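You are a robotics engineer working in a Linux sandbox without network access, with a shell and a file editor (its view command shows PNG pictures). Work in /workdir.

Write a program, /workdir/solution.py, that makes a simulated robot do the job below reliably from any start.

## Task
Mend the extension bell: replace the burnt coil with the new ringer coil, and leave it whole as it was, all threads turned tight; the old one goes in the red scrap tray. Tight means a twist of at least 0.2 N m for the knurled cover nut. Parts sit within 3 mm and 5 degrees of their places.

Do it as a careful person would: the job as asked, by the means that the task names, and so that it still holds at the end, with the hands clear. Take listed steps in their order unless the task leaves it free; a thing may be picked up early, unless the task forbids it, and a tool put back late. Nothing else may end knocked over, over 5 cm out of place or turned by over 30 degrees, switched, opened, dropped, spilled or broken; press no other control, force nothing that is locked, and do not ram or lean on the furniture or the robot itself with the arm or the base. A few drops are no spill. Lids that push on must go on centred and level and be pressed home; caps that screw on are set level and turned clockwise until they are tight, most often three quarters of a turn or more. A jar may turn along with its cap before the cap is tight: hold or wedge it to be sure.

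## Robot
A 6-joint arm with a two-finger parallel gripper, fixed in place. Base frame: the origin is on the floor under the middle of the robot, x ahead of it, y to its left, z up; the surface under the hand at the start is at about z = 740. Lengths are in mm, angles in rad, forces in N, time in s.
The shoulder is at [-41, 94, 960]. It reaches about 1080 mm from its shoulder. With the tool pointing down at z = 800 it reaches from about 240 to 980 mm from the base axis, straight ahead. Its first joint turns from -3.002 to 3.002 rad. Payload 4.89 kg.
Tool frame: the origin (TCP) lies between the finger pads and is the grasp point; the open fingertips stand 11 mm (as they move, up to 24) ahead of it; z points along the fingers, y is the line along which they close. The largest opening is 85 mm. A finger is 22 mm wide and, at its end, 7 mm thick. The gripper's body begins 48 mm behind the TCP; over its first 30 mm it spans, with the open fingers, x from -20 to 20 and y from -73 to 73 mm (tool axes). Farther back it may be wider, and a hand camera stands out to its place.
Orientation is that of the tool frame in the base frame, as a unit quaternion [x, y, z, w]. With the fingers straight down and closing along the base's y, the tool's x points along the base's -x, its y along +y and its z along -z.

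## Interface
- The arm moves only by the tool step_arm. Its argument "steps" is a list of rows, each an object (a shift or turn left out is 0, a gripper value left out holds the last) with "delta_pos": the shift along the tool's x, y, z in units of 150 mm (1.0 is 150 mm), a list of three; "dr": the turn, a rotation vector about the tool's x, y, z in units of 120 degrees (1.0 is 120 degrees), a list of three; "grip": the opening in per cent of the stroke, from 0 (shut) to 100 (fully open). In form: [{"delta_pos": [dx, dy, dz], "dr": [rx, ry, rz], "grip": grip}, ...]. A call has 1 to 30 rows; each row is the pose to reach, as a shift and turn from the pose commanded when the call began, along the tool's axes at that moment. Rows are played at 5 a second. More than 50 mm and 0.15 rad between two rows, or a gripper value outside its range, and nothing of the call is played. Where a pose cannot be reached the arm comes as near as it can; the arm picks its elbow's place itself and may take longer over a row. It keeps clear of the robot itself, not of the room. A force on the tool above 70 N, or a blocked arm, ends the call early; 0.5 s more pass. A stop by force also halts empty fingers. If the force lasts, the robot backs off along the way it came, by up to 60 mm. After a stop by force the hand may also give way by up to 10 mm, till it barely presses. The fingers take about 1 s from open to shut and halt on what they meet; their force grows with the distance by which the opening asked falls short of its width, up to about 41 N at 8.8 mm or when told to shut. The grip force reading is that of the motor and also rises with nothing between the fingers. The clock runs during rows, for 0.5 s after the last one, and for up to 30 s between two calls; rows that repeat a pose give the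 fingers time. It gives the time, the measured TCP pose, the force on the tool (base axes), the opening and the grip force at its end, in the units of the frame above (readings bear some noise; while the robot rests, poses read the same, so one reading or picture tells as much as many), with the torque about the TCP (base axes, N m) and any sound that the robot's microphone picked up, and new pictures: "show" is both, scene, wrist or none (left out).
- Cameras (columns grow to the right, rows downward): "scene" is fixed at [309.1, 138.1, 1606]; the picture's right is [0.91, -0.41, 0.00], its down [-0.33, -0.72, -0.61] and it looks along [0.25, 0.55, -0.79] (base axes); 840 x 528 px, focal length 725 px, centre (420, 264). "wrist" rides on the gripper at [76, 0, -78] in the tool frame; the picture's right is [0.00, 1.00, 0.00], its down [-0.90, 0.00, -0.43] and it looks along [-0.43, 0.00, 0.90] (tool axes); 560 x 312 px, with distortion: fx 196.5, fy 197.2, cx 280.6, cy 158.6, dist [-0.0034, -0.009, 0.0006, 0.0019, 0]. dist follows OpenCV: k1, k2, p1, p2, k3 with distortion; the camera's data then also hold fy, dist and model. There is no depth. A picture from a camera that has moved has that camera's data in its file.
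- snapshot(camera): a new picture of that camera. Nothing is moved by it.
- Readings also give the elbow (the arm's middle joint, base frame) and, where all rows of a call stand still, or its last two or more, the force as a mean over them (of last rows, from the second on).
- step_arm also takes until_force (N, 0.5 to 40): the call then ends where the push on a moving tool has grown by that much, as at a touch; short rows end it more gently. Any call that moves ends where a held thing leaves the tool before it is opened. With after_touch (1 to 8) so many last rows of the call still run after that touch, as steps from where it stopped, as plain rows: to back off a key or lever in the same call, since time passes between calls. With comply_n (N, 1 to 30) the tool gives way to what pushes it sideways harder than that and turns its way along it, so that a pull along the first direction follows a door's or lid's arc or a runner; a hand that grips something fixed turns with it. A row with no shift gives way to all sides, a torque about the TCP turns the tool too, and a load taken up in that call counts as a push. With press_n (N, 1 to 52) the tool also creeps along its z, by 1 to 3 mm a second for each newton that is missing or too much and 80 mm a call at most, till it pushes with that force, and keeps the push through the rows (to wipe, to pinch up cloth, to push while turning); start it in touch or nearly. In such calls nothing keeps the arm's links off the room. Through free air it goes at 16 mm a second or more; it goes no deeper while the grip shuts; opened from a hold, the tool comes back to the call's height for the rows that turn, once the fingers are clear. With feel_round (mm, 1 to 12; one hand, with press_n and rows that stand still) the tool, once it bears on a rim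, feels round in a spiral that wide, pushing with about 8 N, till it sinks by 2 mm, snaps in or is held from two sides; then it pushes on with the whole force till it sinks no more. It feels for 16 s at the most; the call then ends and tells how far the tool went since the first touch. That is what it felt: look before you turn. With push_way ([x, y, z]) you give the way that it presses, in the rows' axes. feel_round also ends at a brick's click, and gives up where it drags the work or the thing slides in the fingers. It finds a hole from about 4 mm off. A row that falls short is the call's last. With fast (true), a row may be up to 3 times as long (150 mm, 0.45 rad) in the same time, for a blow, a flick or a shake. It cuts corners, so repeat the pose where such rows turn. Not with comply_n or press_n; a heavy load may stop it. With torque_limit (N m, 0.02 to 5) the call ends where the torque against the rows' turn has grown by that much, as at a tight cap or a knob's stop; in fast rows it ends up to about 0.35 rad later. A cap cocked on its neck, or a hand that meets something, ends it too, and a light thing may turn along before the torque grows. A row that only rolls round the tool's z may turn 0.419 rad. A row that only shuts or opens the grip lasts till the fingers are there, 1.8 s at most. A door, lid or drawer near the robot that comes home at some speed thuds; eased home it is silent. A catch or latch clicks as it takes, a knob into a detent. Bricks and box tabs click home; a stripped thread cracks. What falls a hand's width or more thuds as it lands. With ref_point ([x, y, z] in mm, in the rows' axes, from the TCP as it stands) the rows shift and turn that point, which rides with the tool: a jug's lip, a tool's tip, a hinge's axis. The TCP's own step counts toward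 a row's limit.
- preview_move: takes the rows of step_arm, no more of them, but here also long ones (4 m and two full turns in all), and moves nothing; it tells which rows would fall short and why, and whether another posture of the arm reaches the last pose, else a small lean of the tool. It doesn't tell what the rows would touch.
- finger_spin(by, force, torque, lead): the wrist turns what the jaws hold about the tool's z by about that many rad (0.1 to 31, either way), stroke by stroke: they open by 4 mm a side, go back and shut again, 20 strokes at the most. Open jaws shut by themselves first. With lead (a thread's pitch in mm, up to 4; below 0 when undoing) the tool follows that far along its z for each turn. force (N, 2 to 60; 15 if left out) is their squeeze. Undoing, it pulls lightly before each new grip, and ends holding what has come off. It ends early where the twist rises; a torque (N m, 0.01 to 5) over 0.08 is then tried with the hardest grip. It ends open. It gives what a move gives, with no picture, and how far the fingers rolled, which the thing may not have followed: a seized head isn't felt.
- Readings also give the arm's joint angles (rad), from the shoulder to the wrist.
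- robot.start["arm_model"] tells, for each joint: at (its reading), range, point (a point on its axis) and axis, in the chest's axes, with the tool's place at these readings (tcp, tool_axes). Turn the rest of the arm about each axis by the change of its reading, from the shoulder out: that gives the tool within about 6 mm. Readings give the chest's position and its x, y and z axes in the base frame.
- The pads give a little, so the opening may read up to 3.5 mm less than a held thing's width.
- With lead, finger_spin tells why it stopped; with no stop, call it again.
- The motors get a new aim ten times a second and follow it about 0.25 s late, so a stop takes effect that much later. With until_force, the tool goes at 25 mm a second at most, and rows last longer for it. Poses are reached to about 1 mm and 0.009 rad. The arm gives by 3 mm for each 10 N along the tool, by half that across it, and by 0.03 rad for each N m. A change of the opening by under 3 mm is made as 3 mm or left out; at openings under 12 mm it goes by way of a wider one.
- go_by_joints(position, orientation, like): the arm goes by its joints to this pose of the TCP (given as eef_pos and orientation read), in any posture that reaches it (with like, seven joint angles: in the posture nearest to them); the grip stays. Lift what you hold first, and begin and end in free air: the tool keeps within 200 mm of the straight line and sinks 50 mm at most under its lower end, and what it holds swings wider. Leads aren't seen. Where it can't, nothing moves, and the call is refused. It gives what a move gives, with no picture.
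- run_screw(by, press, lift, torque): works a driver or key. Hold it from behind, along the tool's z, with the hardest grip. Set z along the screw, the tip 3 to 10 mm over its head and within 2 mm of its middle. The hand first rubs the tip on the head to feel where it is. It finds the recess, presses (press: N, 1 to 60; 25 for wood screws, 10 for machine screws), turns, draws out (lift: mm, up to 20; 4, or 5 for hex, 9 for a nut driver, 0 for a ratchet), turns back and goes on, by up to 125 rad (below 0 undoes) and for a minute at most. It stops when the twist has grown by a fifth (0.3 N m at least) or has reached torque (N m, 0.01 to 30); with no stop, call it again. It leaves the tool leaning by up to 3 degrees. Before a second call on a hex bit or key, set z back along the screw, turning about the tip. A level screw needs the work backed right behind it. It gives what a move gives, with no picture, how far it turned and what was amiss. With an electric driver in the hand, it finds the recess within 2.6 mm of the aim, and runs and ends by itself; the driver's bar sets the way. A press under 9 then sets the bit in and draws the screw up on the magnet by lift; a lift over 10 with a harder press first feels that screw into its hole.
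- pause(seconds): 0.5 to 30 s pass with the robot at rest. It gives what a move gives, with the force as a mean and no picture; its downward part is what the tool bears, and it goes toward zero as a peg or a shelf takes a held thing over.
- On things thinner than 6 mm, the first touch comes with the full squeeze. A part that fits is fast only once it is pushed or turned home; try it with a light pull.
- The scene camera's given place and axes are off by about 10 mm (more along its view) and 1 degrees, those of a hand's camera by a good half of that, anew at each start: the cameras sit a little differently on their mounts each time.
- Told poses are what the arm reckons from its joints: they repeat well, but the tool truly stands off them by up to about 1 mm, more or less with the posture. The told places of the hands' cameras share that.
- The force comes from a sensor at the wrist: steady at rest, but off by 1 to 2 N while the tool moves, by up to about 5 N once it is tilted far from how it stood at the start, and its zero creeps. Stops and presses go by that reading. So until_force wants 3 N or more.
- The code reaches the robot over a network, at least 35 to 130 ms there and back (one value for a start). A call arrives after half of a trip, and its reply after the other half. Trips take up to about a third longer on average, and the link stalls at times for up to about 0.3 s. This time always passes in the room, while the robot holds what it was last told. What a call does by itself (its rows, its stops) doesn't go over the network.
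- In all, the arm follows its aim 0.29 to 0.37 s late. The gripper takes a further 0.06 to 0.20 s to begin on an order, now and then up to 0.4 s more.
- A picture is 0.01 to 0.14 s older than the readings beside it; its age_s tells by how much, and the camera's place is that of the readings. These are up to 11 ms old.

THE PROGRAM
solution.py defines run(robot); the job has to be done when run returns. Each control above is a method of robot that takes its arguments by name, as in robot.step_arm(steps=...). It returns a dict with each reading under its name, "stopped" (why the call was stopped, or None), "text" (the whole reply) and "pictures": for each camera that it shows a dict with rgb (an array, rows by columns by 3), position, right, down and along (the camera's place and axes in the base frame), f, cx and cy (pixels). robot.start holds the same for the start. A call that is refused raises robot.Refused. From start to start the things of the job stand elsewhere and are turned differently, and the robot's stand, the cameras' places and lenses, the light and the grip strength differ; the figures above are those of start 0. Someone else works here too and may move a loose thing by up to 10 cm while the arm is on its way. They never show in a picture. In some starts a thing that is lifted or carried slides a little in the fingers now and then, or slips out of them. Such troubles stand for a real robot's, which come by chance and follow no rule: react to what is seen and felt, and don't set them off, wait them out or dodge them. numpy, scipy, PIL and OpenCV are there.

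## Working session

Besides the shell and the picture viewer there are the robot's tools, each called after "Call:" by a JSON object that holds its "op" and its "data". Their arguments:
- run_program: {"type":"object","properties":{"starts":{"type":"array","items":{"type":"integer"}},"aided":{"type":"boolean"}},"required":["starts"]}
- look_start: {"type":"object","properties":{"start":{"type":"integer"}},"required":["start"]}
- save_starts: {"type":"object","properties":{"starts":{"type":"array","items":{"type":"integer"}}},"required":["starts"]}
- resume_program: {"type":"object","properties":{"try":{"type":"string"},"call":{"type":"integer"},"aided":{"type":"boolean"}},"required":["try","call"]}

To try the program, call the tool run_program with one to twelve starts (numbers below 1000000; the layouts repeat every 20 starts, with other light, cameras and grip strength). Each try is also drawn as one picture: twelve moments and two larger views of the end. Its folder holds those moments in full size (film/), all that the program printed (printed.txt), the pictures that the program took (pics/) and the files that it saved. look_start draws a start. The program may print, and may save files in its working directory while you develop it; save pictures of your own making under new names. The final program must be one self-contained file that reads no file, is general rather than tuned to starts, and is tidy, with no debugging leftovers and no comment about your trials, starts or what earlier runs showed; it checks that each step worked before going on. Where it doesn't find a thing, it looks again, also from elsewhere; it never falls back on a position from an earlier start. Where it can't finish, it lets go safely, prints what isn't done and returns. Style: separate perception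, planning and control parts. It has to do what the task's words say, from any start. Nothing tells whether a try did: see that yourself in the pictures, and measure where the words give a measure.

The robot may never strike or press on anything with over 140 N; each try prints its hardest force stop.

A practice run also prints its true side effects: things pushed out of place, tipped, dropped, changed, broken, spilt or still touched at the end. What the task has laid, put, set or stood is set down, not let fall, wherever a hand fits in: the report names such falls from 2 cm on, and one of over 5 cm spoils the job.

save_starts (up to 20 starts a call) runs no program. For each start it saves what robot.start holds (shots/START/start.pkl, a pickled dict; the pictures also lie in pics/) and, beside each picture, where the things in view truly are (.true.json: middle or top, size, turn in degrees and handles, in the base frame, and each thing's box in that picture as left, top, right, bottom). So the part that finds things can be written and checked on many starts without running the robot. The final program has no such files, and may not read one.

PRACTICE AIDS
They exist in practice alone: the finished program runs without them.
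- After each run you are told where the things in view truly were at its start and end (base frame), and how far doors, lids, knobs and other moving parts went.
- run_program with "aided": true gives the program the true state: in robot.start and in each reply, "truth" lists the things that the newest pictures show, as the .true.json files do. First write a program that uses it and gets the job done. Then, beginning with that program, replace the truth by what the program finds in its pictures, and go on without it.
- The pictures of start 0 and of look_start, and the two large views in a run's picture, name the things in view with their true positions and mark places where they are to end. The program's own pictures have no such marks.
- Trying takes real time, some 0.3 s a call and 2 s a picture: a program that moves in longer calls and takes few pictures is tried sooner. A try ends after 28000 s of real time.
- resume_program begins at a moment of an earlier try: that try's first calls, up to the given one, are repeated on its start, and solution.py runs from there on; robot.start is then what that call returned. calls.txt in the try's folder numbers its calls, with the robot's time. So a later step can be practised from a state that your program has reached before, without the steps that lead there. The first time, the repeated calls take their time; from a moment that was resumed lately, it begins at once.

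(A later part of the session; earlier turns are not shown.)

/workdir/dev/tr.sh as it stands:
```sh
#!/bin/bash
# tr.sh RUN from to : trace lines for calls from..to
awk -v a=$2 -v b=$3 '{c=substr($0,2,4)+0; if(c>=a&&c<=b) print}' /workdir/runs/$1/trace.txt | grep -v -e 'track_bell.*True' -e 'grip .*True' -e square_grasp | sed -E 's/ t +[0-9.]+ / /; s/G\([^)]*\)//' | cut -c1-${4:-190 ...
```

View /workdir/runs/032_start523/film.png

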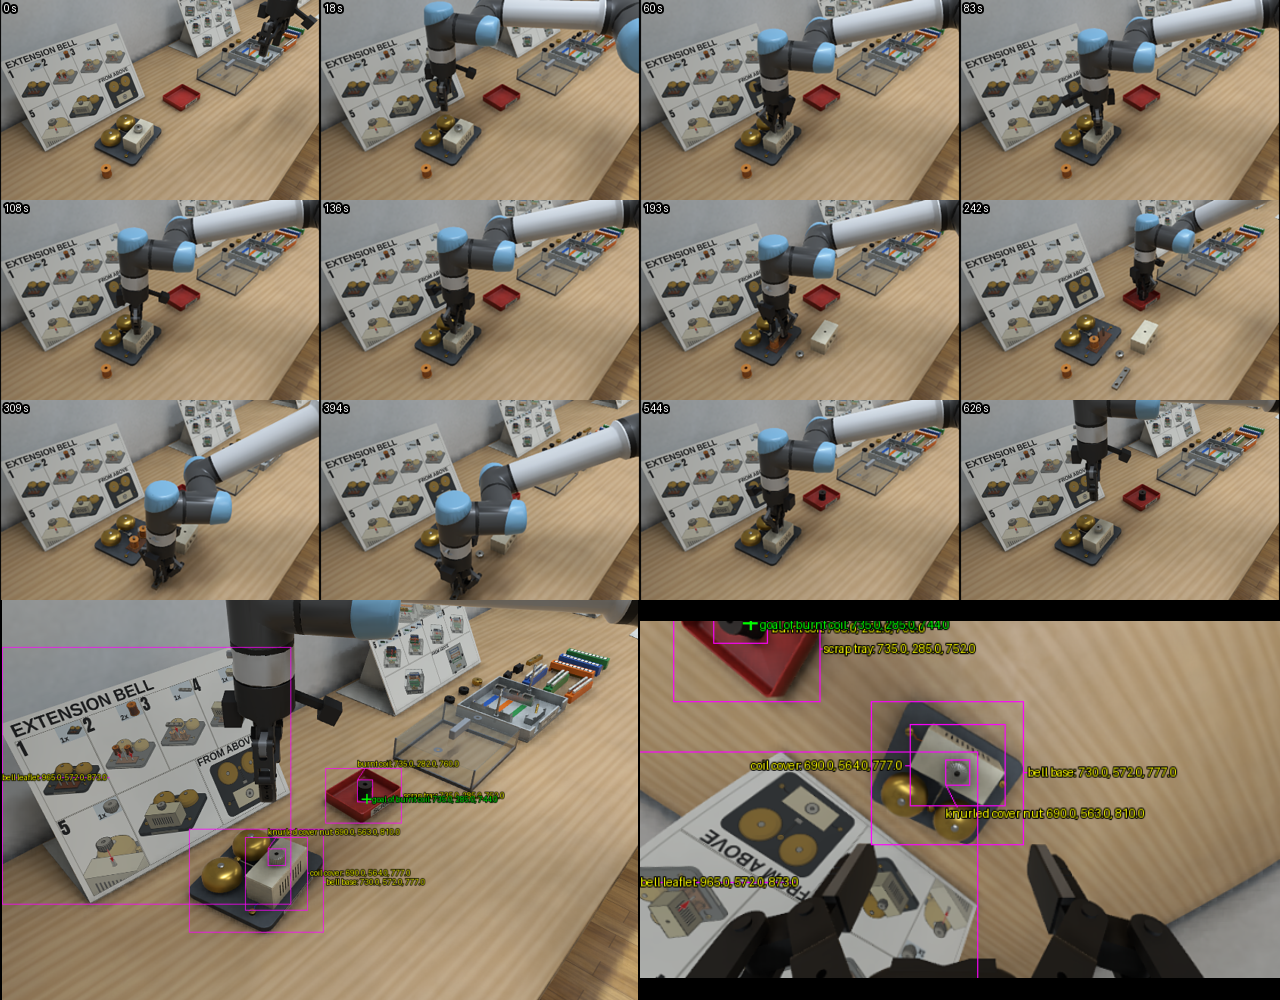

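```bash
cd /workdir/dev; ./tr.sh 032_start523 165 240 170
```

```text
c 165       feel  <695.7 536.5 786.6 h102.2 t179.9> -> True
c 166   _release  -> new coil
c 169   _check_seated  new coil (v169)
c 169     locate copper28 <696.0 537.3 772.0 h-77.8 t0.0> (v169) -> (<696.2 537.2 772.0 h-77.8 t0.0>,0.76)
c 169 fit  yoke bar !! Slipped it slipped out of the fingers
c 169   take  yoke bar
c 169     _take_or_improve  yoke bar True -> True
c 169       _grasp  yoke bar 
c 171         confirm  yoke bar -> <546.2 617.5 744.5 h-77.8 t0.0>
c 172           locate steel80 <545.6 617.5 744.5 h-77.7 t0.0> (v172) -> (<546.2 617.5 744.5 h-77.8 t0.0>,0.93)
c 172           locate steel80 <545.6 617.5 744.5 h-77.7 t0.0> (v172) -> (<546.2 617.5 744.5 h-77.8 t0.0>,0.93)
c 173         feel  <546.2 617.5 766.1 h-77.8 t180.0> 5 -> False
c 175         locate steel80 <546.2 617.5 744.5 h-77.8 t0.0> (v175) -> (<546.3 617.4 744.5 h-77.8 t0.0>,0.93)
c 176       _lift 
c 176         feel  <546.4 617.4 775.7 h-77.8 t179.9> 12 -> False
c 177   _insert  yoke bar !! Slipped it slipped out of the fingers
c 177     fitting_turn  yoke bar <-0.3 0.0 21.6 h0.0 t179.8> -> 0.00
c 178 PRINT Trouble: it slipped out of the fingers.
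c 178 recover 
c 179 fit  yoke bar !! Trouble the yoke bar is not where it was
c 179   hunt  yoke bar
c 186     locate beige102 <585.7 458.1 764.5 h-78.0 t0.0> (v182,v184,v186) -> (<586.4 458.0 764.5 h-78.1 t0.0>,0.72)
c 186     seek steel80 (v182,v184,v186) -> (<573.0 606.4 744.5 h103.0 t2.1>,0.94) [8.4s]
c 186     _look_closely  yoke bar <573.0 606.4 744.5 h103.0 t2.1> (v182,v184,v186) -> (<572.7 606.2 744.5 h-77.1 t0.0>,0.93)
c 192       seek steel80 (v188,v190,v192) -> (<572.7 606.2 744.2 h103.0 t0.3>,0.93) [2.4s]
c 192       settled steel80 <572.7 606.2 744.2 h103.0 t0.3> (v188,v190,v192) 740.00 -> <572.7 606.2 744.5 h102.9 t0.0>
c 192         locate steel80 <572.7 606.2 744.5 h103.0 t0.0> (v188,v190,v192) -> (<572.7 606.2 744.5 h102.9 t0.0>,0.93)
c 192         locate steel80 <572.7 606.2 744.5 h103.0 t180.0> (v188,v190,v192) -> (<572.7 606.2 744.5 h102.9 t180.0>,0.93)
c 192       right_way_up steel80 <572.7 606.2 744.5 h102.9 t0.0> (v188,v190,v192) -> <572.7 606.2 744.5 h102.9 t0.0>
c 192   take  yoke bar !! Trouble the yoke bar is not where it was
c 192     _take_or_improve  yoke bar True !! Trouble the yoke bar is not where it was
c 192       _grasp  yoke bar  !! Trouble the yoke bar is not where it was
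c 193         confirm  yoke bar !! Trouble the yoke bar is not where it was
c 194           locate steel80 <572.7 606.2 744.5 h-77.1 t0.0> (v194) -> (<574.3 612.1 744.5 h-72.3 t0.0>,0.05)
c 194           locate steel80 <572.7 606.2 744.5 h-77.1 t0.0> (v194) -> (<586.5 619.4 744.5 h-70.8 t0.0>,0.18)
c 194 PRINT Trouble: the yoke bar is not where it was.
c 194 recover 
c 194 fit  yoke bar !! Trouble the yoke bar does not sit right
c 194   hunt  yoke bar
c 200     locate beige102 <585.7 458.1 764.5 h-78.0 t0.0> (v196,v198,v200) -> (<586.3 458.0 764.5 h-77.8 t0.0>,0.74)
c 200     seek steel80 (v196,v198,v200) -> (<565.3 686.4 744.2 h106.2 t177.3>,0.92) [8.6s]
c 200     _look_closely  yoke bar <565.3 686.4 744.2 h106.2 t177.3> (v196,v198,v200) -> (<565.0 686.4 744.5 h-73.7 t0.0>,0.92)
c 206       seek steel80 (v202,v204,v206) -> (<565.1 686.4 744.5 h106.3 t0.4>,0.92) [2.6s]
c 206       settled steel80 <565.1 686.4 744.5 h106.3 t0.4> (v202,v204,v206) 740.00 -> <565.0 686.4 744.5 h106.3 t180.0>
c 206         locate steel80 <565.1 686.4 744.5 h106.3 t0.0> (v202,v204,v206) -> (<565.1 686.4 744.5 h106.3 t0.0>,0.92)
c 206         locate steel80 <565.1 686.4 744.5 h106.3 t180.0> (v202,v204,v206) -> (<565.0 686.4 744.5 h106.3 t180.0>,0.92)
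c 206       right_way_up steel80 <565.0 686.4 744.5 h106.3 t180.0> (v202,v204,v206) -> <565.0 686.4 744.5 h106.3 t0.0>
c 206   take  yoke bar
c 206     _take_or_improve  yoke bar True -> True
c 206       _grasp  yoke bar 
c 207         confirm  yoke bar -> <564.9 686.5 744.5 h-74.1 t0.0>
c 208           locate steel80 <565.0 686.4 744.5 h-73.7 t0.0> (v208) -> (<564.9 686.5 744.5 h-74.1 t0.0>,0.93)
c 208           locate steel80 <565.0 686.4 744.5 h-73.7 t0.0> (v208) -> (<565.0 686.5 744.5 h-74.0 t0.0>,0.93)
c 209         feel  <564.9 686.5 766.1 h-74.1 t180.0> 5 -> False
c 211         locate steel80 <564.9 686.5 744.5 h-74.1 t0.0> (v211) -> (<565.1 686.6 744.5 h-73.7 t0.0>,0.93)
c 212       _lift 
c 212         feel  <565.0 686.5 775.5 h-74.1 t180.0> 12 -> False
c 213   _insert  yoke bar
c 213     fitting_turn  yoke bar <0.0 0.0 21.5 h0.0 t179.9> -> 0.00
c 214     check_load  -> v215
c 215       locate steel80 <690.0 564.2 828.2 h-77.7 t0.3> (v215) -> (<690.3 564.1 828.2 h-77.7 t0.3>,0.79)
c 215       locate steel80 <690.0 564.2 828.2 h-77.7 t0.3> (v215) -> (<690.4 562.9 829.8 h-77.7 t1.0>,0.77)
c 215     _lower_onto_pins  <689.6 564.1 814.0 h-77.8 t179.9> 0.00 -> True
c 216       feel  <689.6 564.1 809.0 h-77.8 t179.9> -> True
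c 217   _release  -> yoke bar
c 220   _check_seated  yoke bar (v220) !! Trouble the yoke bar does not sit right
c 220     locate steel80 <690.0 563.8 792.5 h-77.8 t0.0> (v220) -> (<690.0 566.5 792.5 h-77.7 t0.0>,0.80)
c 220 PRINT Trouble: the yoke bar does not sit right.
c 220 recover 
c 220 fit  yoke bar
c 220   hunt  yoke bar
c 226     seek steel80 (v222,v224,v226) -> (<690.5 564.3 792.6 h-77.6 t1.4>,0.85) [6.9s]
c 226     _look_closely  yoke bar <690.5 564.3 792.6 h-77.6 t1.4> (v222,v224,v226) -> (<690.7 564.4 792.5 h-77.7 t1.3>,0.84)
c 232       seek steel80 (v228,v230,v232) -> (<690.7 564.4 792.5 h-77.7 t1.3>,0.84) [2.5s]
c 232       settled steel80 <690.7 564.4 792.5 h-77.7 t1.3> (v228,v230,v232) 756.00 -> <690.7 564.4 792.5 h-77.7 t1.3>
c 232       right_way_up steel80 <690.7 564.4 792.5 h-77.7 t1.3> (v228,v230,v232) -> <690.7 564.4 792.5 h-77.7 t1.3>
c 232 fit  coil cover
c 232   take  coil cover
c 232     _take_or_improve  coil cover True -> True
c 232       _grasp  coil cover 
c 233         confirm  coil cover -> <586.3 458.1 764.5 h-77.8 t0.0>
c 234           locate beige102 <585.7 458.1 764.5 h-78.0 t0.0> (v234) -> (<586.3 458.1 764.5 h-77.8 t0.0>,0.80)
c 234           locate beige102 <585.7 458.1 764.5 h-78.0 t0.0> (v234) -> (<586.3 458.1 764.5 h-77.8 t0.0>,0.80)
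c 235         feel  <586.3 458.1 788.8 h-77.8 t180.0> 5 -> False
c 237         locate beige102 <586.3 458.1 764.5 h-77.8 t0.0> (v237) -> (<586.3 458.3 764.5 h-77.9 t0.0>,0.76)
c 238       _lift 
c 238         feel  <586.3 458.0 813.0 h-77.8 t179.9> 12 -> False
c 239   _insert  coil cover
c 239     fitting_turn  coil cover <-0.4 0.0 24.4 h-0.1 t179.9> -> 0.00
c 240     check_load  -> v241
```

Call:
{"op": "run_program", "data": {"starts": [624,625,626,627,628,629,630,631,632,633,634,635]}}

```text
start 624: the program ran to its end; ended at 533 s after 287 calls; force stops 0; side effects: none; picture: runs/033_start624/film.png
truly, at the start (base frame, mm): bell base middle [714.0, 485.0, 777.0], turned -75.0 degrees; ringer coil middle [653.0, 706.0, 756.0], turned 83.0 degrees; coil cover middle [675.0, 474.0, 777.0], turned -75.0 degrees; knurled cover nut middle [675.0, 474.0, 810.0], turned -75.0 degrees; red scrap tray top [735.0, 285.0, 744.0], turned -93.0 degrees; case cover middle [685.0, 20.0, 778.0], turned -88.0 degrees; scrap tray middle [735.0, 285.0, 752.0], turned -93.0 degrees
truly, at the end (base frame, mm): bell base middle [714.0, 485.0, 777.0], turned -75.0 degrees; coil cover middle [675.0, 474.0, 777.0], turned -75.0 degrees; knurled cover nut middle [675.0, 474.0, 810.0], turned -83.0 degrees; burnt coil middle [735.0, 282.0, 760.0], turned -75.0 degrees; red scrap tray top [735.0, 285.0, 744.0], turned -93.0 degrees; scrap tray middle [735.0, 285.0, 752.0], turned -93.0 degrees; bell leaflet middle [947.0, 486.0, 873.0], turned -91.0 degrees
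c 286 t 528.1  The nut is tight at 0.39 N m.
c 286 t 528.1  The bell is mended.

start 625: the program ran to its end; ended at 499 s after 278 calls; force stops 0; side effects: none; picture: runs/033_start625/film.png
truly, at the start (base frame, mm): bell base middle [657.0, 481.0, 777.0], turned -122.0 degrees; ringer coil middle [656.0, 662.0, 756.0], turned 29.0 degrees; coil cover middle [623.0, 503.0, 777.0], turned -122.0 degrees; knurled cover nut middle [623.0, 503.0, 810.0], turned -122.0 degrees; red scrap tray top [685.0, 235.0, 744.0], turned -93.0 degrees
truly, at the end (base frame, mm): bell base middle [657.0, 481.0, 777.0], turned -122.0 degrees; coil cover middle [623.0, 503.0, 777.0], turned -122.0 degrees; knurled cover nut middle [623.0, 503.0, 810.0], turned -147.0 degrees; burnt coil middle [685.0, 236.0, 760.0], turned -123.0 degrees; red scrap tray top [685.0, 235.0, 744.0], turned -93.0 degrees; bell leaflet middle [905.0, 507.0, 873.0], turned -88.0 degrees; scrap tray middle [685.0, 235.0, 752.0], turned -93.0 degrees
c 277 t 494.4  The nut is tight at 0.41 N m.
c 277 t 494.4  The bell is mended.

start 626: the program ran to its end; ended at 927 s after 481 calls; force stops 0; side effects: none; picture: runs/033_start626/film.png
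truly, at the start (base frame, mm): bell base middle [513.0, 484.0, 777.0], turned -133.0 degrees; ringer coil middle [412.0, 658.0, 756.0], turned 83.0 degrees; coil cover middle [483.0, 512.0, 777.0], turned -133.0 degrees; knurled cover nut middle [483.0, 512.0, 810.0], turned -133.0 degrees; red scrap tray top [635.0, 285.0, 744.0], turned -93.0 degrees
truly, at the end (base frame, mm): bell base middle [513.0, 484.0, 777.0], turned -133.0 degrees; coil cover middle [483.0, 512.0, 777.0], turned -133.0 degrees; knurled cover nut middle [483.0, 512.0, 810.0], turned -111.0 degrees; burnt coil middle [635.0, 285.0, 760.0], turned -133.0 degrees; red scrap tray top [635.0, 285.0, 744.0], turned -93.0 degrees; scrap tray middle [635.0, 285.0, 752.0], turned -93.0 degrees; bell leaflet middle [847.0, 452.0, 873.0], turned -92.0 degrees
c  96 t 152.8  Trouble: it slipped out of the fingers.
c 143 t 258.9  Trouble: it slipped out of the fingers.
c 312 t 586.6  Trouble: it slipped out of the fingers.
c 334 t 633.4  Trouble: it slipped out of the fingers.
c 480 t 922.1  The nut is tight at 0.35 N m.
c 480 t 922.1  The bell is mended.

start 627: the program ran to its end; ended at 482 s after 280 calls; force stops 0; side effects: none; picture: runs/033_start627/film.png
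truly, at the start (base frame, mm): bell base middle [456.0, 727.0, 777.0], turned -86.0 degrees; ringer coil middle [575.0, 641.0, 756.0], turned -93.0 degrees; coil cover middle [415.0, 724.0, 777.0], turned -86.0 degrees; knurled cover nut middle [415.0, 724.0, 810.0], turned -86.0 degrees; red scrap tray top [635.0, 435.0, 744.0], turned -93.0 degrees
truly, at the end (base frame, mm): bell base middle [456.0, 727.0, 777.0], turned -86.0 degrees; coil cover middle [415.0, 724.0, 777.0], turned -86.0 degrees; knurled cover nut middle [415.0, 724.0, 810.0], turned -115.0 degrees; burnt coil middle [635.0, 434.0, 760.0], turned -87.0 degrees; red scrap tray top [635.0, 435.0, 744.0], turned -93.0 degrees; bell leaflet middle [767.0, 745.0, 873.0], turned -80.0 degrees; scrap tray middle [635.0, 435.0, 752.0], turned -93.0 degrees
c 279 t 477.7  The nut is tight at 0.38 N m.
c 279 t 477.7  The bell is mended.

start 628: the program ran to its end; ended at 485 s after 273 calls; force stops 0; side effects: none; picture: runs/033_start628/film.png
truly, at the start (base frame, mm): bell base middle [423.0, -702.0, 777.0], turned -178.0 degrees; ringer coil middle [248.0, -598.0, 756.0], turned -92.0 degrees; coil cover middle [422.0, -661.0, 777.0], turned -178.0 degrees; knurled cover nut middle [422.0, -661.0, 810.0], turned -178.0 degrees; red scrap tray top [185.0, -685.0, 744.0], turned 177.0 degrees; scrap tray middle [185.0, -685.0, 752.0], turned 177.0 degrees; case cover middle [-80.0, -635.0, 778.0], turned -178.0 degrees; bell leaflet middle [377.0, -908.0, 873.0], turned 177.0 degrees
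truly, at the end (base frame, mm): bell base middle [423.0, -702.0, 777.0], turned -178.0 degrees; coil cover middle [421.0, -661.0, 777.0], turned -178.0 degrees; knurled cover nut middle [422.0, -661.0, 810.0], turned 156.0 degrees; burnt coil middle [182.0, -685.0, 760.0], turned -179.0 degrees; red scrap tray top [185.0, -685.0, 744.0], turned 177.0 degrees; bell leaflet middle [377.0, -908.0, 873.0], turned 177.0 degrees; scrap tray middle [185.0, -685.0, 752.0], turned 177.0 degrees
c 272 t 480.1  The nut is tight at 0.37 N m.
c 272 t 480.1  The bell is mended.

start 629: the program ran to its end; ended at 511 s after 272 calls; force stops 0; side effects: none; picture: runs/033_start629/film.png
truly, at the start (base frame, mm): bell base middle [586.0, 609.0, 777.0], turned -113.0 degrees; ringer coil middle [572.0, 460.0, 756.0], turned -11.0 degrees; coil cover middle [548.0, 625.0, 777.0], turned -113.0 degrees; knurled cover nut middle [548.0, 625.0, 810.0], turned -113.0 degrees; red scrap tray top [635.0, 335.0, 744.0], turned -93.0 degrees
truly, at the end (base frame, mm): bell base middle [586.0, 609.0, 777.0], turned -113.0 degrees; coil cover middle [548.0, 625.0, 777.0], turned -112.0 degrees; knurled cover nut middle [548.0, 625.0, 810.0], turned -141.0 degrees; burnt coil middle [634.0, 335.0, 760.0], turned -113.0 degrees; red scrap tray top [635.0, 335.0, 744.0], turned -93.0 degrees; bell leaflet middle [865.0, 545.0, 873.0], turned -96.0 degrees; scrap tray middle [635.0, 335.0, 752.0], turned -93.0 degrees
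c 271 t 506.1  The nut is tight at 0.38 N m.
c 271 t 506.1  The bell is mended.

start 630: the program ran to its end; ended at 549 s after 289 calls; force stops 0; side effects: none; picture: runs/033_start630/film.png
truly, at the start (base frame, mm): bell base middle [670.0, 525.0, 777.0], turned -106.0 degrees; ringer coil middle [705.0, 704.0, 756.0], turned -13.0 degrees; coil cover middle [630.0, 536.0, 777.0], turned -106.0 degrees; knurled cover nut middle [630.0, 536.0, 810.0], turned -106.0 degrees; red scrap tray top [735.0, 285.0, 744.0], turned -93.0 degrees
truly, at the end (base frame, mm): bell base middle [670.0, 525.0, 777.0], turned -106.0 degrees; coil cover middle [630.0, 536.0, 777.0], turned -106.0 degrees; knurled cover nut middle [630.0, 536.0, 810.0], turned -134.0 degrees; burnt coil middle [735.0, 284.0, 760.0], turned -107.0 degrees; red scrap tray top [735.0, 285.0, 744.0], turned -93.0 degrees; bell leaflet middle [908.0, 595.0, 873.0], turned -84.0 degrees; scrap tray middle [735.0, 285.0, 752.0], turned -93.0 degrees
c 288 t 543.5  The nut is tight at 0.38 N m.
c 288 t 543.5  The bell is mended.

start 631: the program ran to its end; ended at 507 s after 272 calls; force stops 0; side effects: none; picture: runs/033_start631/film.png
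truly, at the start (base frame, mm): bell base middle [401.0, -428.0, 777.0], turned -83.0 degrees; ringer coil middle [738.0, -400.0, 756.0], turned 80.0 degrees; coil cover middle [361.0, -434.0, 777.0], turned -83.0 degrees; knurled cover nut middle [360.0, -434.0, 810.0], turned -83.0 degrees; red scrap tray top [332.0, -707.0, 744.0], turned -138.0 degrees
truly, at the end (base frame, mm): bell base middle [401.0, -428.0, 777.0], turned -83.0 degrees; coil cover middle [360.0, -434.0, 777.0], turned -82.0 degrees; knurled cover nut middle [360.0, -434.0, 810.0], turned 72.0 degrees; burnt coil middle [331.0, -706.0, 760.0], turned -82.0 degrees; red scrap tray top [332.0, -707.0, 744.0], turned -138.0 degrees; scrap tray middle [332.0, -707.0, 752.0], turned -138.0 degrees; bell leaflet middle [583.0, -692.0, 873.0], turned -136.0 degrees
c 271 t 501.5  The nut is tight at 0.37 N m.
c 271 t 501.5  The bell is mended.

start 632: the program ran to its end; ended at 552 s after 297 calls; force stops 0; side effects: none; picture: runs/033_start632/film.png
truly, at the start (base frame, mm): bell base middle [446.0, 492.0, 777.0], turned -51.0 degrees; ringer coil middle [675.0, 474.0, 756.0], turned 72.0 degrees; coil cover middle [414.0, 467.0, 777.0], turned -51.0 degrees; knurled cover nut middle [414.0, 467.0, 810.0], turned -51.0 degrees; red scrap tray top [635.0, 235.0, 744.0], turned -93.0 degrees; case cover middle [585.0, -30.0, 778.0], turned -88.0 degrees; scrap tray middle [635.0, 235.0, 752.0], turned -93.0 degrees; distribution case middle [580.0, -285.0, 789.0], turned -90.0 degrees
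truly, at the end (base frame, mm): bell base middle [446.0, 492.0, 777.0], turned -51.0 degrees; coil cover middle [414.0, 467.0, 777.0], turned -51.0 degrees; knurled cover nut middle [414.0, 466.0, 810.0], turned -75.0 degrees; burnt coil middle [634.0, 234.0, 760.0], turned -52.0 degrees; red scrap tray top [635.0, 235.0, 744.0], turned -93.0 degrees; scrap tray middle [635.0, 235.0, 752.0], turned -93.0 degrees
c 152 t 270.3  Trouble: it slipped out of the fingers.
c 296 t 546.9  The nut is tight at 0.35 N m.
c 296 t 546.9  The bell is mended.

start 633: the program ran to its end; ended at 540 s after 288 calls; force stops 0; side effects: none; picture: runs/033_start633/film.png
truly, at the start (base frame, mm): bell base middle [567.0, 620.0, 777.0], turned -44.0 degrees; ringer coil middle [570.0, 812.0, 756.0], turned -107.0 degrees; coil cover middle [538.0, 591.0, 777.0], turned -44.0 degrees; knurled cover nut middle [538.0, 591.0, 810.0], turned -44.0 degrees; red scrap tray top [735.0, 335.0, 744.0], turned -93.0 degrees
truly, at the end (base frame, mm): bell base middle [566.0, 620.0, 777.0], turned -44.0 degrees; coil cover middle [539.0, 591.0, 777.0], turned -44.0 degrees; knurled cover nut middle [538.0, 591.0, 810.0], turned 144.0 degrees; burnt coil middle [735.0, 336.0, 760.0], turned -44.0 degrees; red scrap tray top [735.0, 335.0, 744.0], turned -93.0 degrees; scrap tray middle [735.0, 335.0, 752.0], turned -93.0 degrees; bell leaflet middle [926.0, 527.0, 873.0], turned -92.0 degrees
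c 287 t 534.5  The nut is tight at 0.40 N m.
c 287 t 534.5  The bell is mended.

start 634: the program ran to its end; ended at 496 s after 276 calls; force stops 0; side effects: none; picture: runs/033_start634/film.png
truly, at the start (base frame, mm): bell base middle [521.0, 458.0, 777.0], turned -125.0 degrees; ringer coil middle [362.0, 663.0, 756.0], turned -30.0 degrees; coil cover middle [487.0, 482.0, 777.0], turned -125.0 degrees; knurled cover nut middle [487.0, 482.0, 810.0], turned -125.0 degrees; red scrap tray top [635.0, 235.0, 744.0], turned -93.0 degrees
truly, at the end (base frame, mm): bell base middle [521.0, 458.0, 777.0], turned -125.0 degrees; coil cover middle [487.0, 482.0, 777.0], turned -125.0 degrees; knurled cover nut middle [487.0, 482.0, 810.0], turned -135.0 degrees; burnt coil middle [635.0, 236.0, 760.0], turned -125.0 degrees; red scrap tray top [635.0, 235.0, 744.0], turned -93.0 degrees; bell leaflet middle [806.0, 544.0, 873.0], turned -75.0 degrees; scrap tray middle [635.0, 235.0, 752.0], turned -93.0 degrees
c 275 t 490.8  The nut is tight at 0.40 N m.
c 275 t 490.8  The bell is mended.

start 635: the program ran to its end; ended at 486 s after 277 calls; force stops 0; side effects: none; picture: runs/033_start635/film.png
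truly, at the start (base frame, mm): bell base middle [508.0, 223.0, 777.0], turned -86.0 degrees; ringer coil middle [491.0, 495.0, 756.0], turned 146.0 degrees; coil cover middle [467.0, 220.0, 777.0], turned -86.0 degrees; knurled cover nut middle [467.0, 220.0, 810.0], turned -86.0 degrees; red scrap tray top [735.0, 135.0, 744.0], turned -93.0 degrees; scrap tray middle [735.0, 135.0, 752.0], turned -93.0 degrees; case cover middle [685.0, -130.0, 778.0], turned -88.0 degrees
truly, at the end (base frame, mm): bell base middle [508.0, 223.0, 777.0], turned -86.0 degrees; coil cover middle [467.0, 220.0, 777.0], turned -86.0 degrees; knurled cover nut middle [467.0, 220.0, 810.0], turned -126.0 degrees; burnt coil middle [735.0, 135.0, 760.0], turned -87.0 degrees; red scrap tray top [735.0, 135.0, 744.0], turned -93.0 degrees; scrap tray middle [735.0, 135.0, 752.0], turned -93.0 degrees
c 276 t 480.5  The nut is tight at 0.35 N m.
c 276 t 480.5  The bell is mended.
```

```bash
cd /workdir/dev; grep -v -E 'locate|feel |settled|right_way|seek ' ../runs/033_start626/trace.txt | cut -c1-150 | sed -n '20,150p'
```

```text
c  33 t  54.8           grip  25.80 -> True
c  37 t  61.5         _regrip  2.85 1.36 -> -0.01
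c  42 t  69.3           grip  25.80 -> True
c  46 t  75.8         _regrip  2.85 2.27 -> 0.00
c  51 t  83.1           grip  25.80 -> True
c  55 t  89.8         _regrip  2.85 3.17 -> -0.01
c  60 t  97.1           grip  25.80 -> True
c  64 t 103.7         _regrip  2.85 4.08 -> 0.00
c  69 t 111.0           grip  25.80 -> True
c  73 t 117.6         _regrip  2.85 4.99 -> 0.01
c  78 t 124.9           grip  25.80 -> True
c  82 t 131.4         _comes_up  -> False
c  84 t 133.5         _regrip  2.85 5.90 -> 0.01
c  89 t 140.9           grip  25.80 -> True
c  93 t 147.4         _comes_up  -> True
c  94 t 148.5       _lift 
c  95 t 150.6   park  !! Slipped it slipped out of the fingers
c  95 t 150.6     _set_down  <416.3 567.4 767.2 h21.9 t180.0> 0.00 !! Slipped it slipped out of the fingers
c  96 t 152.8 PRINT Trouble: it slipped out of the fingers.
c  96 t 152.8 recover 
c  97 t 153.8 take_off  cover nut !! Slipped it slipped out of the fingers
c  97 t 153.8   take  cover nut !! Slipped it slipped out of the fingers
c  97 t 153.8     hunt  cover nut
c 104 t 165.3       _look_closely  cover nut <387.9 606.4 746.8 h-123.0 t17.1> (v100,v102,v104) -> (<386.5 608.5 748.0 h6.3 t180.0>,0.81)
c 110 t 180.8     _take_or_improve  cover nut True -> False
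c 110 t 180.8       square_grasp  cover nut
c 110 t 180.8       regrasp  cover nut -> (G(w26 o42 c0.37 <5.2 0.0 19.7 h-122.2 t35.0> up[-0.57  0.   -0.82]),<333.3 576.8 765.7 h-151.2 t125.0>,[ 0.
c 110 t 180.8       _grasp  cover nut G(w26 o42 c0.37 <5.2 0.0 19.7 h-122.2 t35.0> up[-0.57  0.   -0.82])
c 111 t 189.2         confirm  cover nut -> <385.4 606.6 748.0 h6.3 t180.0>
c 115 t 193.7         grip  25.80 -> True
c 116 t 195.5       _lift 
c 117 t 197.4       _set_down  <333.3 576.8 765.7 h-151.2 t125.0>
c 119 t 204.2         _release  -> cover nut
c 121 t 206.7     hunt  cover nut
c 127 t 219.8       _look_closely  cover nut <319.0 562.6 754.0 h-58.6 t98.3> (v123,v125,v127) -> (<317.8 562.0 752.9 h-60.0 t90.0>,0.71)
c 133 t 234.5     _take_or_improve  cover nut True !! Slipped it slipped out of the fingers
c 133 t 234.5       square_grasp  cover nut
c 133 t 234.5       regrasp  cover nut -> (G(w26 o42 c1.17 <0.0 0.0 19.3 h85.0 t145.0> up[ 0.82  0.   -0.57]),<316.7 578.7 766.6 h90.0 t145.0>,[-0.57 
c 133 t 234.5         square_grasp  cover nut <316.6 567.6 748.0 h6.1 t0.0> -> G(w26 o42 c0.00 <0.0 -0.0 18.5 h-127.5 t180.0> up[-0. -0. -1.])
c 133 t 234.5       _grasp  cover nut G(w26 o42 c1.17 <0.0 0.0 19.3 h85.0 t145.0> up[ 0.82  0.   -0.57])
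c 136 t 249.1         confirm  cover nut -> <317.8 562.4 752.9 h-60.7 t90.0>
c 140 t 253.5         grip  25.80 -> True
c 141 t 255.2       _lift 
c 142 t 257.1       _set_down  <316.7 578.7 766.6 h90.0 t145.0> !! Slipped it slipped out of the fingers
c 143 t 258.9 PRINT Trouble: it slipped out of the fingers.
c 143 t 258.9 recover 
c 144 t 260.1 take_off  cover nut
c 144 t 260.1   take  cover nut
c 144 t 260.1     hunt  cover nut
c 150 t 271.1       _look_closely  cover nut <299.5 557.9 748.3 h-22.8 t172.6> (v146,v148,v150) -> (<298.7 557.8 748.0 h-4.9 t180.0>,0.82)
c 156 t 286.3     _take_or_improve  cover nut True -> False
c 156 t 286.3       square_grasp  cover nut
c 156 t 286.3       regrasp  cover nut -> (G(w26 o42 c0.37 <5.2 0.0 19.7 h-108.7 t35.0> up[-0.57 -0.   -0.82]),<315.8 586.6 763.5 h-87.4 t125.0>,[ 0.8
c 156 t 286.3       _grasp  cover nut G(w26 o42 c0.37 <5.2 0.0 19.7 h-108.7 t35.0> up[-0.57 -0.   -0.82])
c 157 t 294.7         confirm  cover nut -> <297.6 555.9 748.0 h-4.9 t180.0>
c 161 t 299.1         grip  25.80 -> True
c 162 t 300.9       _lift 
c 163 t 302.8       _set_down  <315.8 586.6 763.5 h-87.4 t125.0>
c 166 t 310.1         _release  -> cover nut
c 168 t 312.6     hunt  cover nut
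c 174 t 326.2       _look_closely  cover nut <314.7 564.9 752.9 h4.4 t89.8> (v170,v172,v174) -> (<315.6 565.3 752.9 h4.1 t90.0>,0.70)
c 180 t 340.3     _take_or_improve  cover nut True -> False
c 180 t 340.3       square_grasp  cover nut
c 180 t 340.3       regrasp  cover nut -> (G(w26 o42 c0.37 <0.0 0.0 17.5 h-101.7 t125.0> up[-0.57 -0.   -0.82]),<315.6 581.9 763.5 h-85.9 t125.0>,[ 0.
c 180 t 340.3         square_grasp  cover nut <316.6 567.6 748.0 h23.9 t0.0> -> G(w26 o42 c0.00 <0.0 -0.0 18.5 h-142.5 t180.0> up[ 0. -0. -1.])
c 180 t 340.3       _grasp  cover nut G(w26 o42 c0.37 <0.0 0.0 17.5 h-101.7 t125.0> up[-0.57 -0.   -0.82])
c 181 t 346.8         confirm  cover nut -> <315.8 563.7 752.9 h4.2 t90.0>
c 185 t 351.2         grip  25.80 -> True
c 186 t 352.9       _lift 
c 187 t 354.8       _set_down  <315.6 581.9 763.5 h-85.9 t125.0>
c 190 t 361.2         _release  -> cover nut
c 192 t 363.9     hunt  cover nut
c 198 t 377.1       _look_closely  cover nut <315.8 565.5 748.0 h0.9 t3.3> (v194,v196,v198) -> (<316.7 565.4 748.0 h99.8 t0.0>,0.83)
c 204 t 391.1     _take_or_improve  cover nut True -> True
c 204 t 391.1       square_grasp  cover nut -> G(w26 o42 c0.00 <-0.0 0.0 18.5 h142.5 t180.0> up[ 0.  0. -1.])
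c 204 t 391.1       _grasp  cover nut G(w26 o42 c0.00 <-0.0 0.0 18.5 h142.5 t180.0> up[ 0.  0. -1.])
c 205 t 398.2         confirm  cover nut -> <316.9 565.4 748.0 h99.8 t0.0>
c 209 t 402.7         grip  25.80 -> True
c 210 t 404.4       _lift 
c 211 t 406.3   park 
c 211 t 406.3     _set_down  <316.8 567.9 766.5 h-117.7 t180.0> 0.00
c 213 t 409.6       _release  -> cover nut
c 215 t 412.1 take_off  coil cover
c 215 t 412.1   take  coil cover
c 215 t 412.1     _take_or_improve  coil cover True -> True
c 215 t 412.1       square_grasp  coil cover -> G(w50 o66 c0.25 <0.0 0.0 24.3 h-0.0 t180.0> up[ 0. -0. -1.])
c 215 t 412.1       _grasp  coil cover G(w50 o66 c0.25 <0.0 0.0 24.3 h-0.0 t180.0> up[ 0. -0. -1.])
c 217 t 416.0         confirm  coil cover -> <481.7 510.7 777.5 h-133.2 t0.0>
c 218 t 416.0           track_bell  (v218) -> True
c 221 t 420.5         grip  50.00 -> True
c 222 t 422.8       _lift 
c 223 t 429.2   park 
c 223 t 429.2     _set_down  <356.9 387.9 789.4 h-133.2 t180.0> 0.00
c 225 t 434.6       _release  -> coil cover
c 227 t 437.1 take_off  yoke bar
c 227 t 437.1   take  yoke bar
c 227 t 437.1     _take_or_improve  yoke bar True -> True
c 227 t 437.1       square_grasp  yoke bar -> G(w18 o34 c1.75 <0.0 0.0 21.6 h-0.0 t180.0> up[ 0. -0. -1.])
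c 227 t 437.1       _grasp  yoke bar G(w18 o34 c1.75 <0.0 0.0 21.6 h-0.0 t180.0> up[ 0. -0. -1.])
c 228 t 440.0         confirm  yoke bar -> <481.6 510.9 792.5 h-133.3 t0.0>
c 229 t 440.0           track_bell  (v229) -> True
c 232 t 444.6         grip  18.00 -> True
c 233 t 446.2       _lift 
c 234 t 449.3   park 
c 234 t 449.3     _set_down  <396.9 578.3 766.6 h-133.5 t180.0> 0.00
c 236 t 453.5       _release  -> yoke bar
c 238 t 456.0 tell_coils_apart  -> burnt coil
c 244 t 468.5   track_bell  (v240,v242,v244) -> True
c 244 t 468.5 scrap  burnt coil
c 244 t 468.5   take  burnt coil
c 244 t 468.5     _take_or_improve  burnt coil False -> True
c 244 t 468.5       square_grasp  burnt coil -> G(w28 o44 c0.25 <-0.0 0.0 19.3 h-7.5 t180.0> up[-0. -0. -1.])
c 244 t 468.5       _grasp  burnt coil G(w28 o44 c0.25 <-0.0 0.0 19.3 h-7.5 t180.0> up[-0. -0. -1.])
c 245 t 473.7         confirm  burnt coil -> <463.1 491.1 772.0 h-133.2 t0.0>
c 246 t 473.7           track_bell  (v246) -> True
c 249 t 478.1         grip  28.40 -> True
c 250 t 479.7       _lift 
c 253 t 490.5   check_load  -> v254
c 254 t 490.5   seek_pattern tray (v254) [634.15 282.89 740.  ] 30 -> (<633.3 284.0 740.0 h86.9 t0.0>,0.95)
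c 254 t 490.5   _set_down  <633.1 284.2 779.0 h-140.7 t180.0> 4.00
c 256 t 494.6     _release  -> burnt coil
c 258 t 497.1   confirm  burnt coil -> <634.3 284.2 760.0 h-133.2 t0.0>
c 259 t 497.1 fit  new coil
c 259 t 497.1   take  new coil
c 259 t 497.1     _take_or_improve  new coil True -> True
c 259 t 497.1       square_grasp  new coil -> G(w28 o44 c0.00 <-0.0 -0.0 19.3 h-127.5 t180.0> up[ 0.  0. -1.])
c 259 t 497.1       _grasp  new coil G(w28 o44 c0.00 <-0.0 -0.0 19.3 h-127.5 t180.0> up[ 0.  0. -1.])
c 260 t 502.4         confirm  new coil -> <411.1 656.9 756.0 h0.0 t0.0>
c 264 t 506.9         grip  28.40 -> True
c 265 t 508.6       _lift 
c 266 t 511.1   _insert  new coil
```

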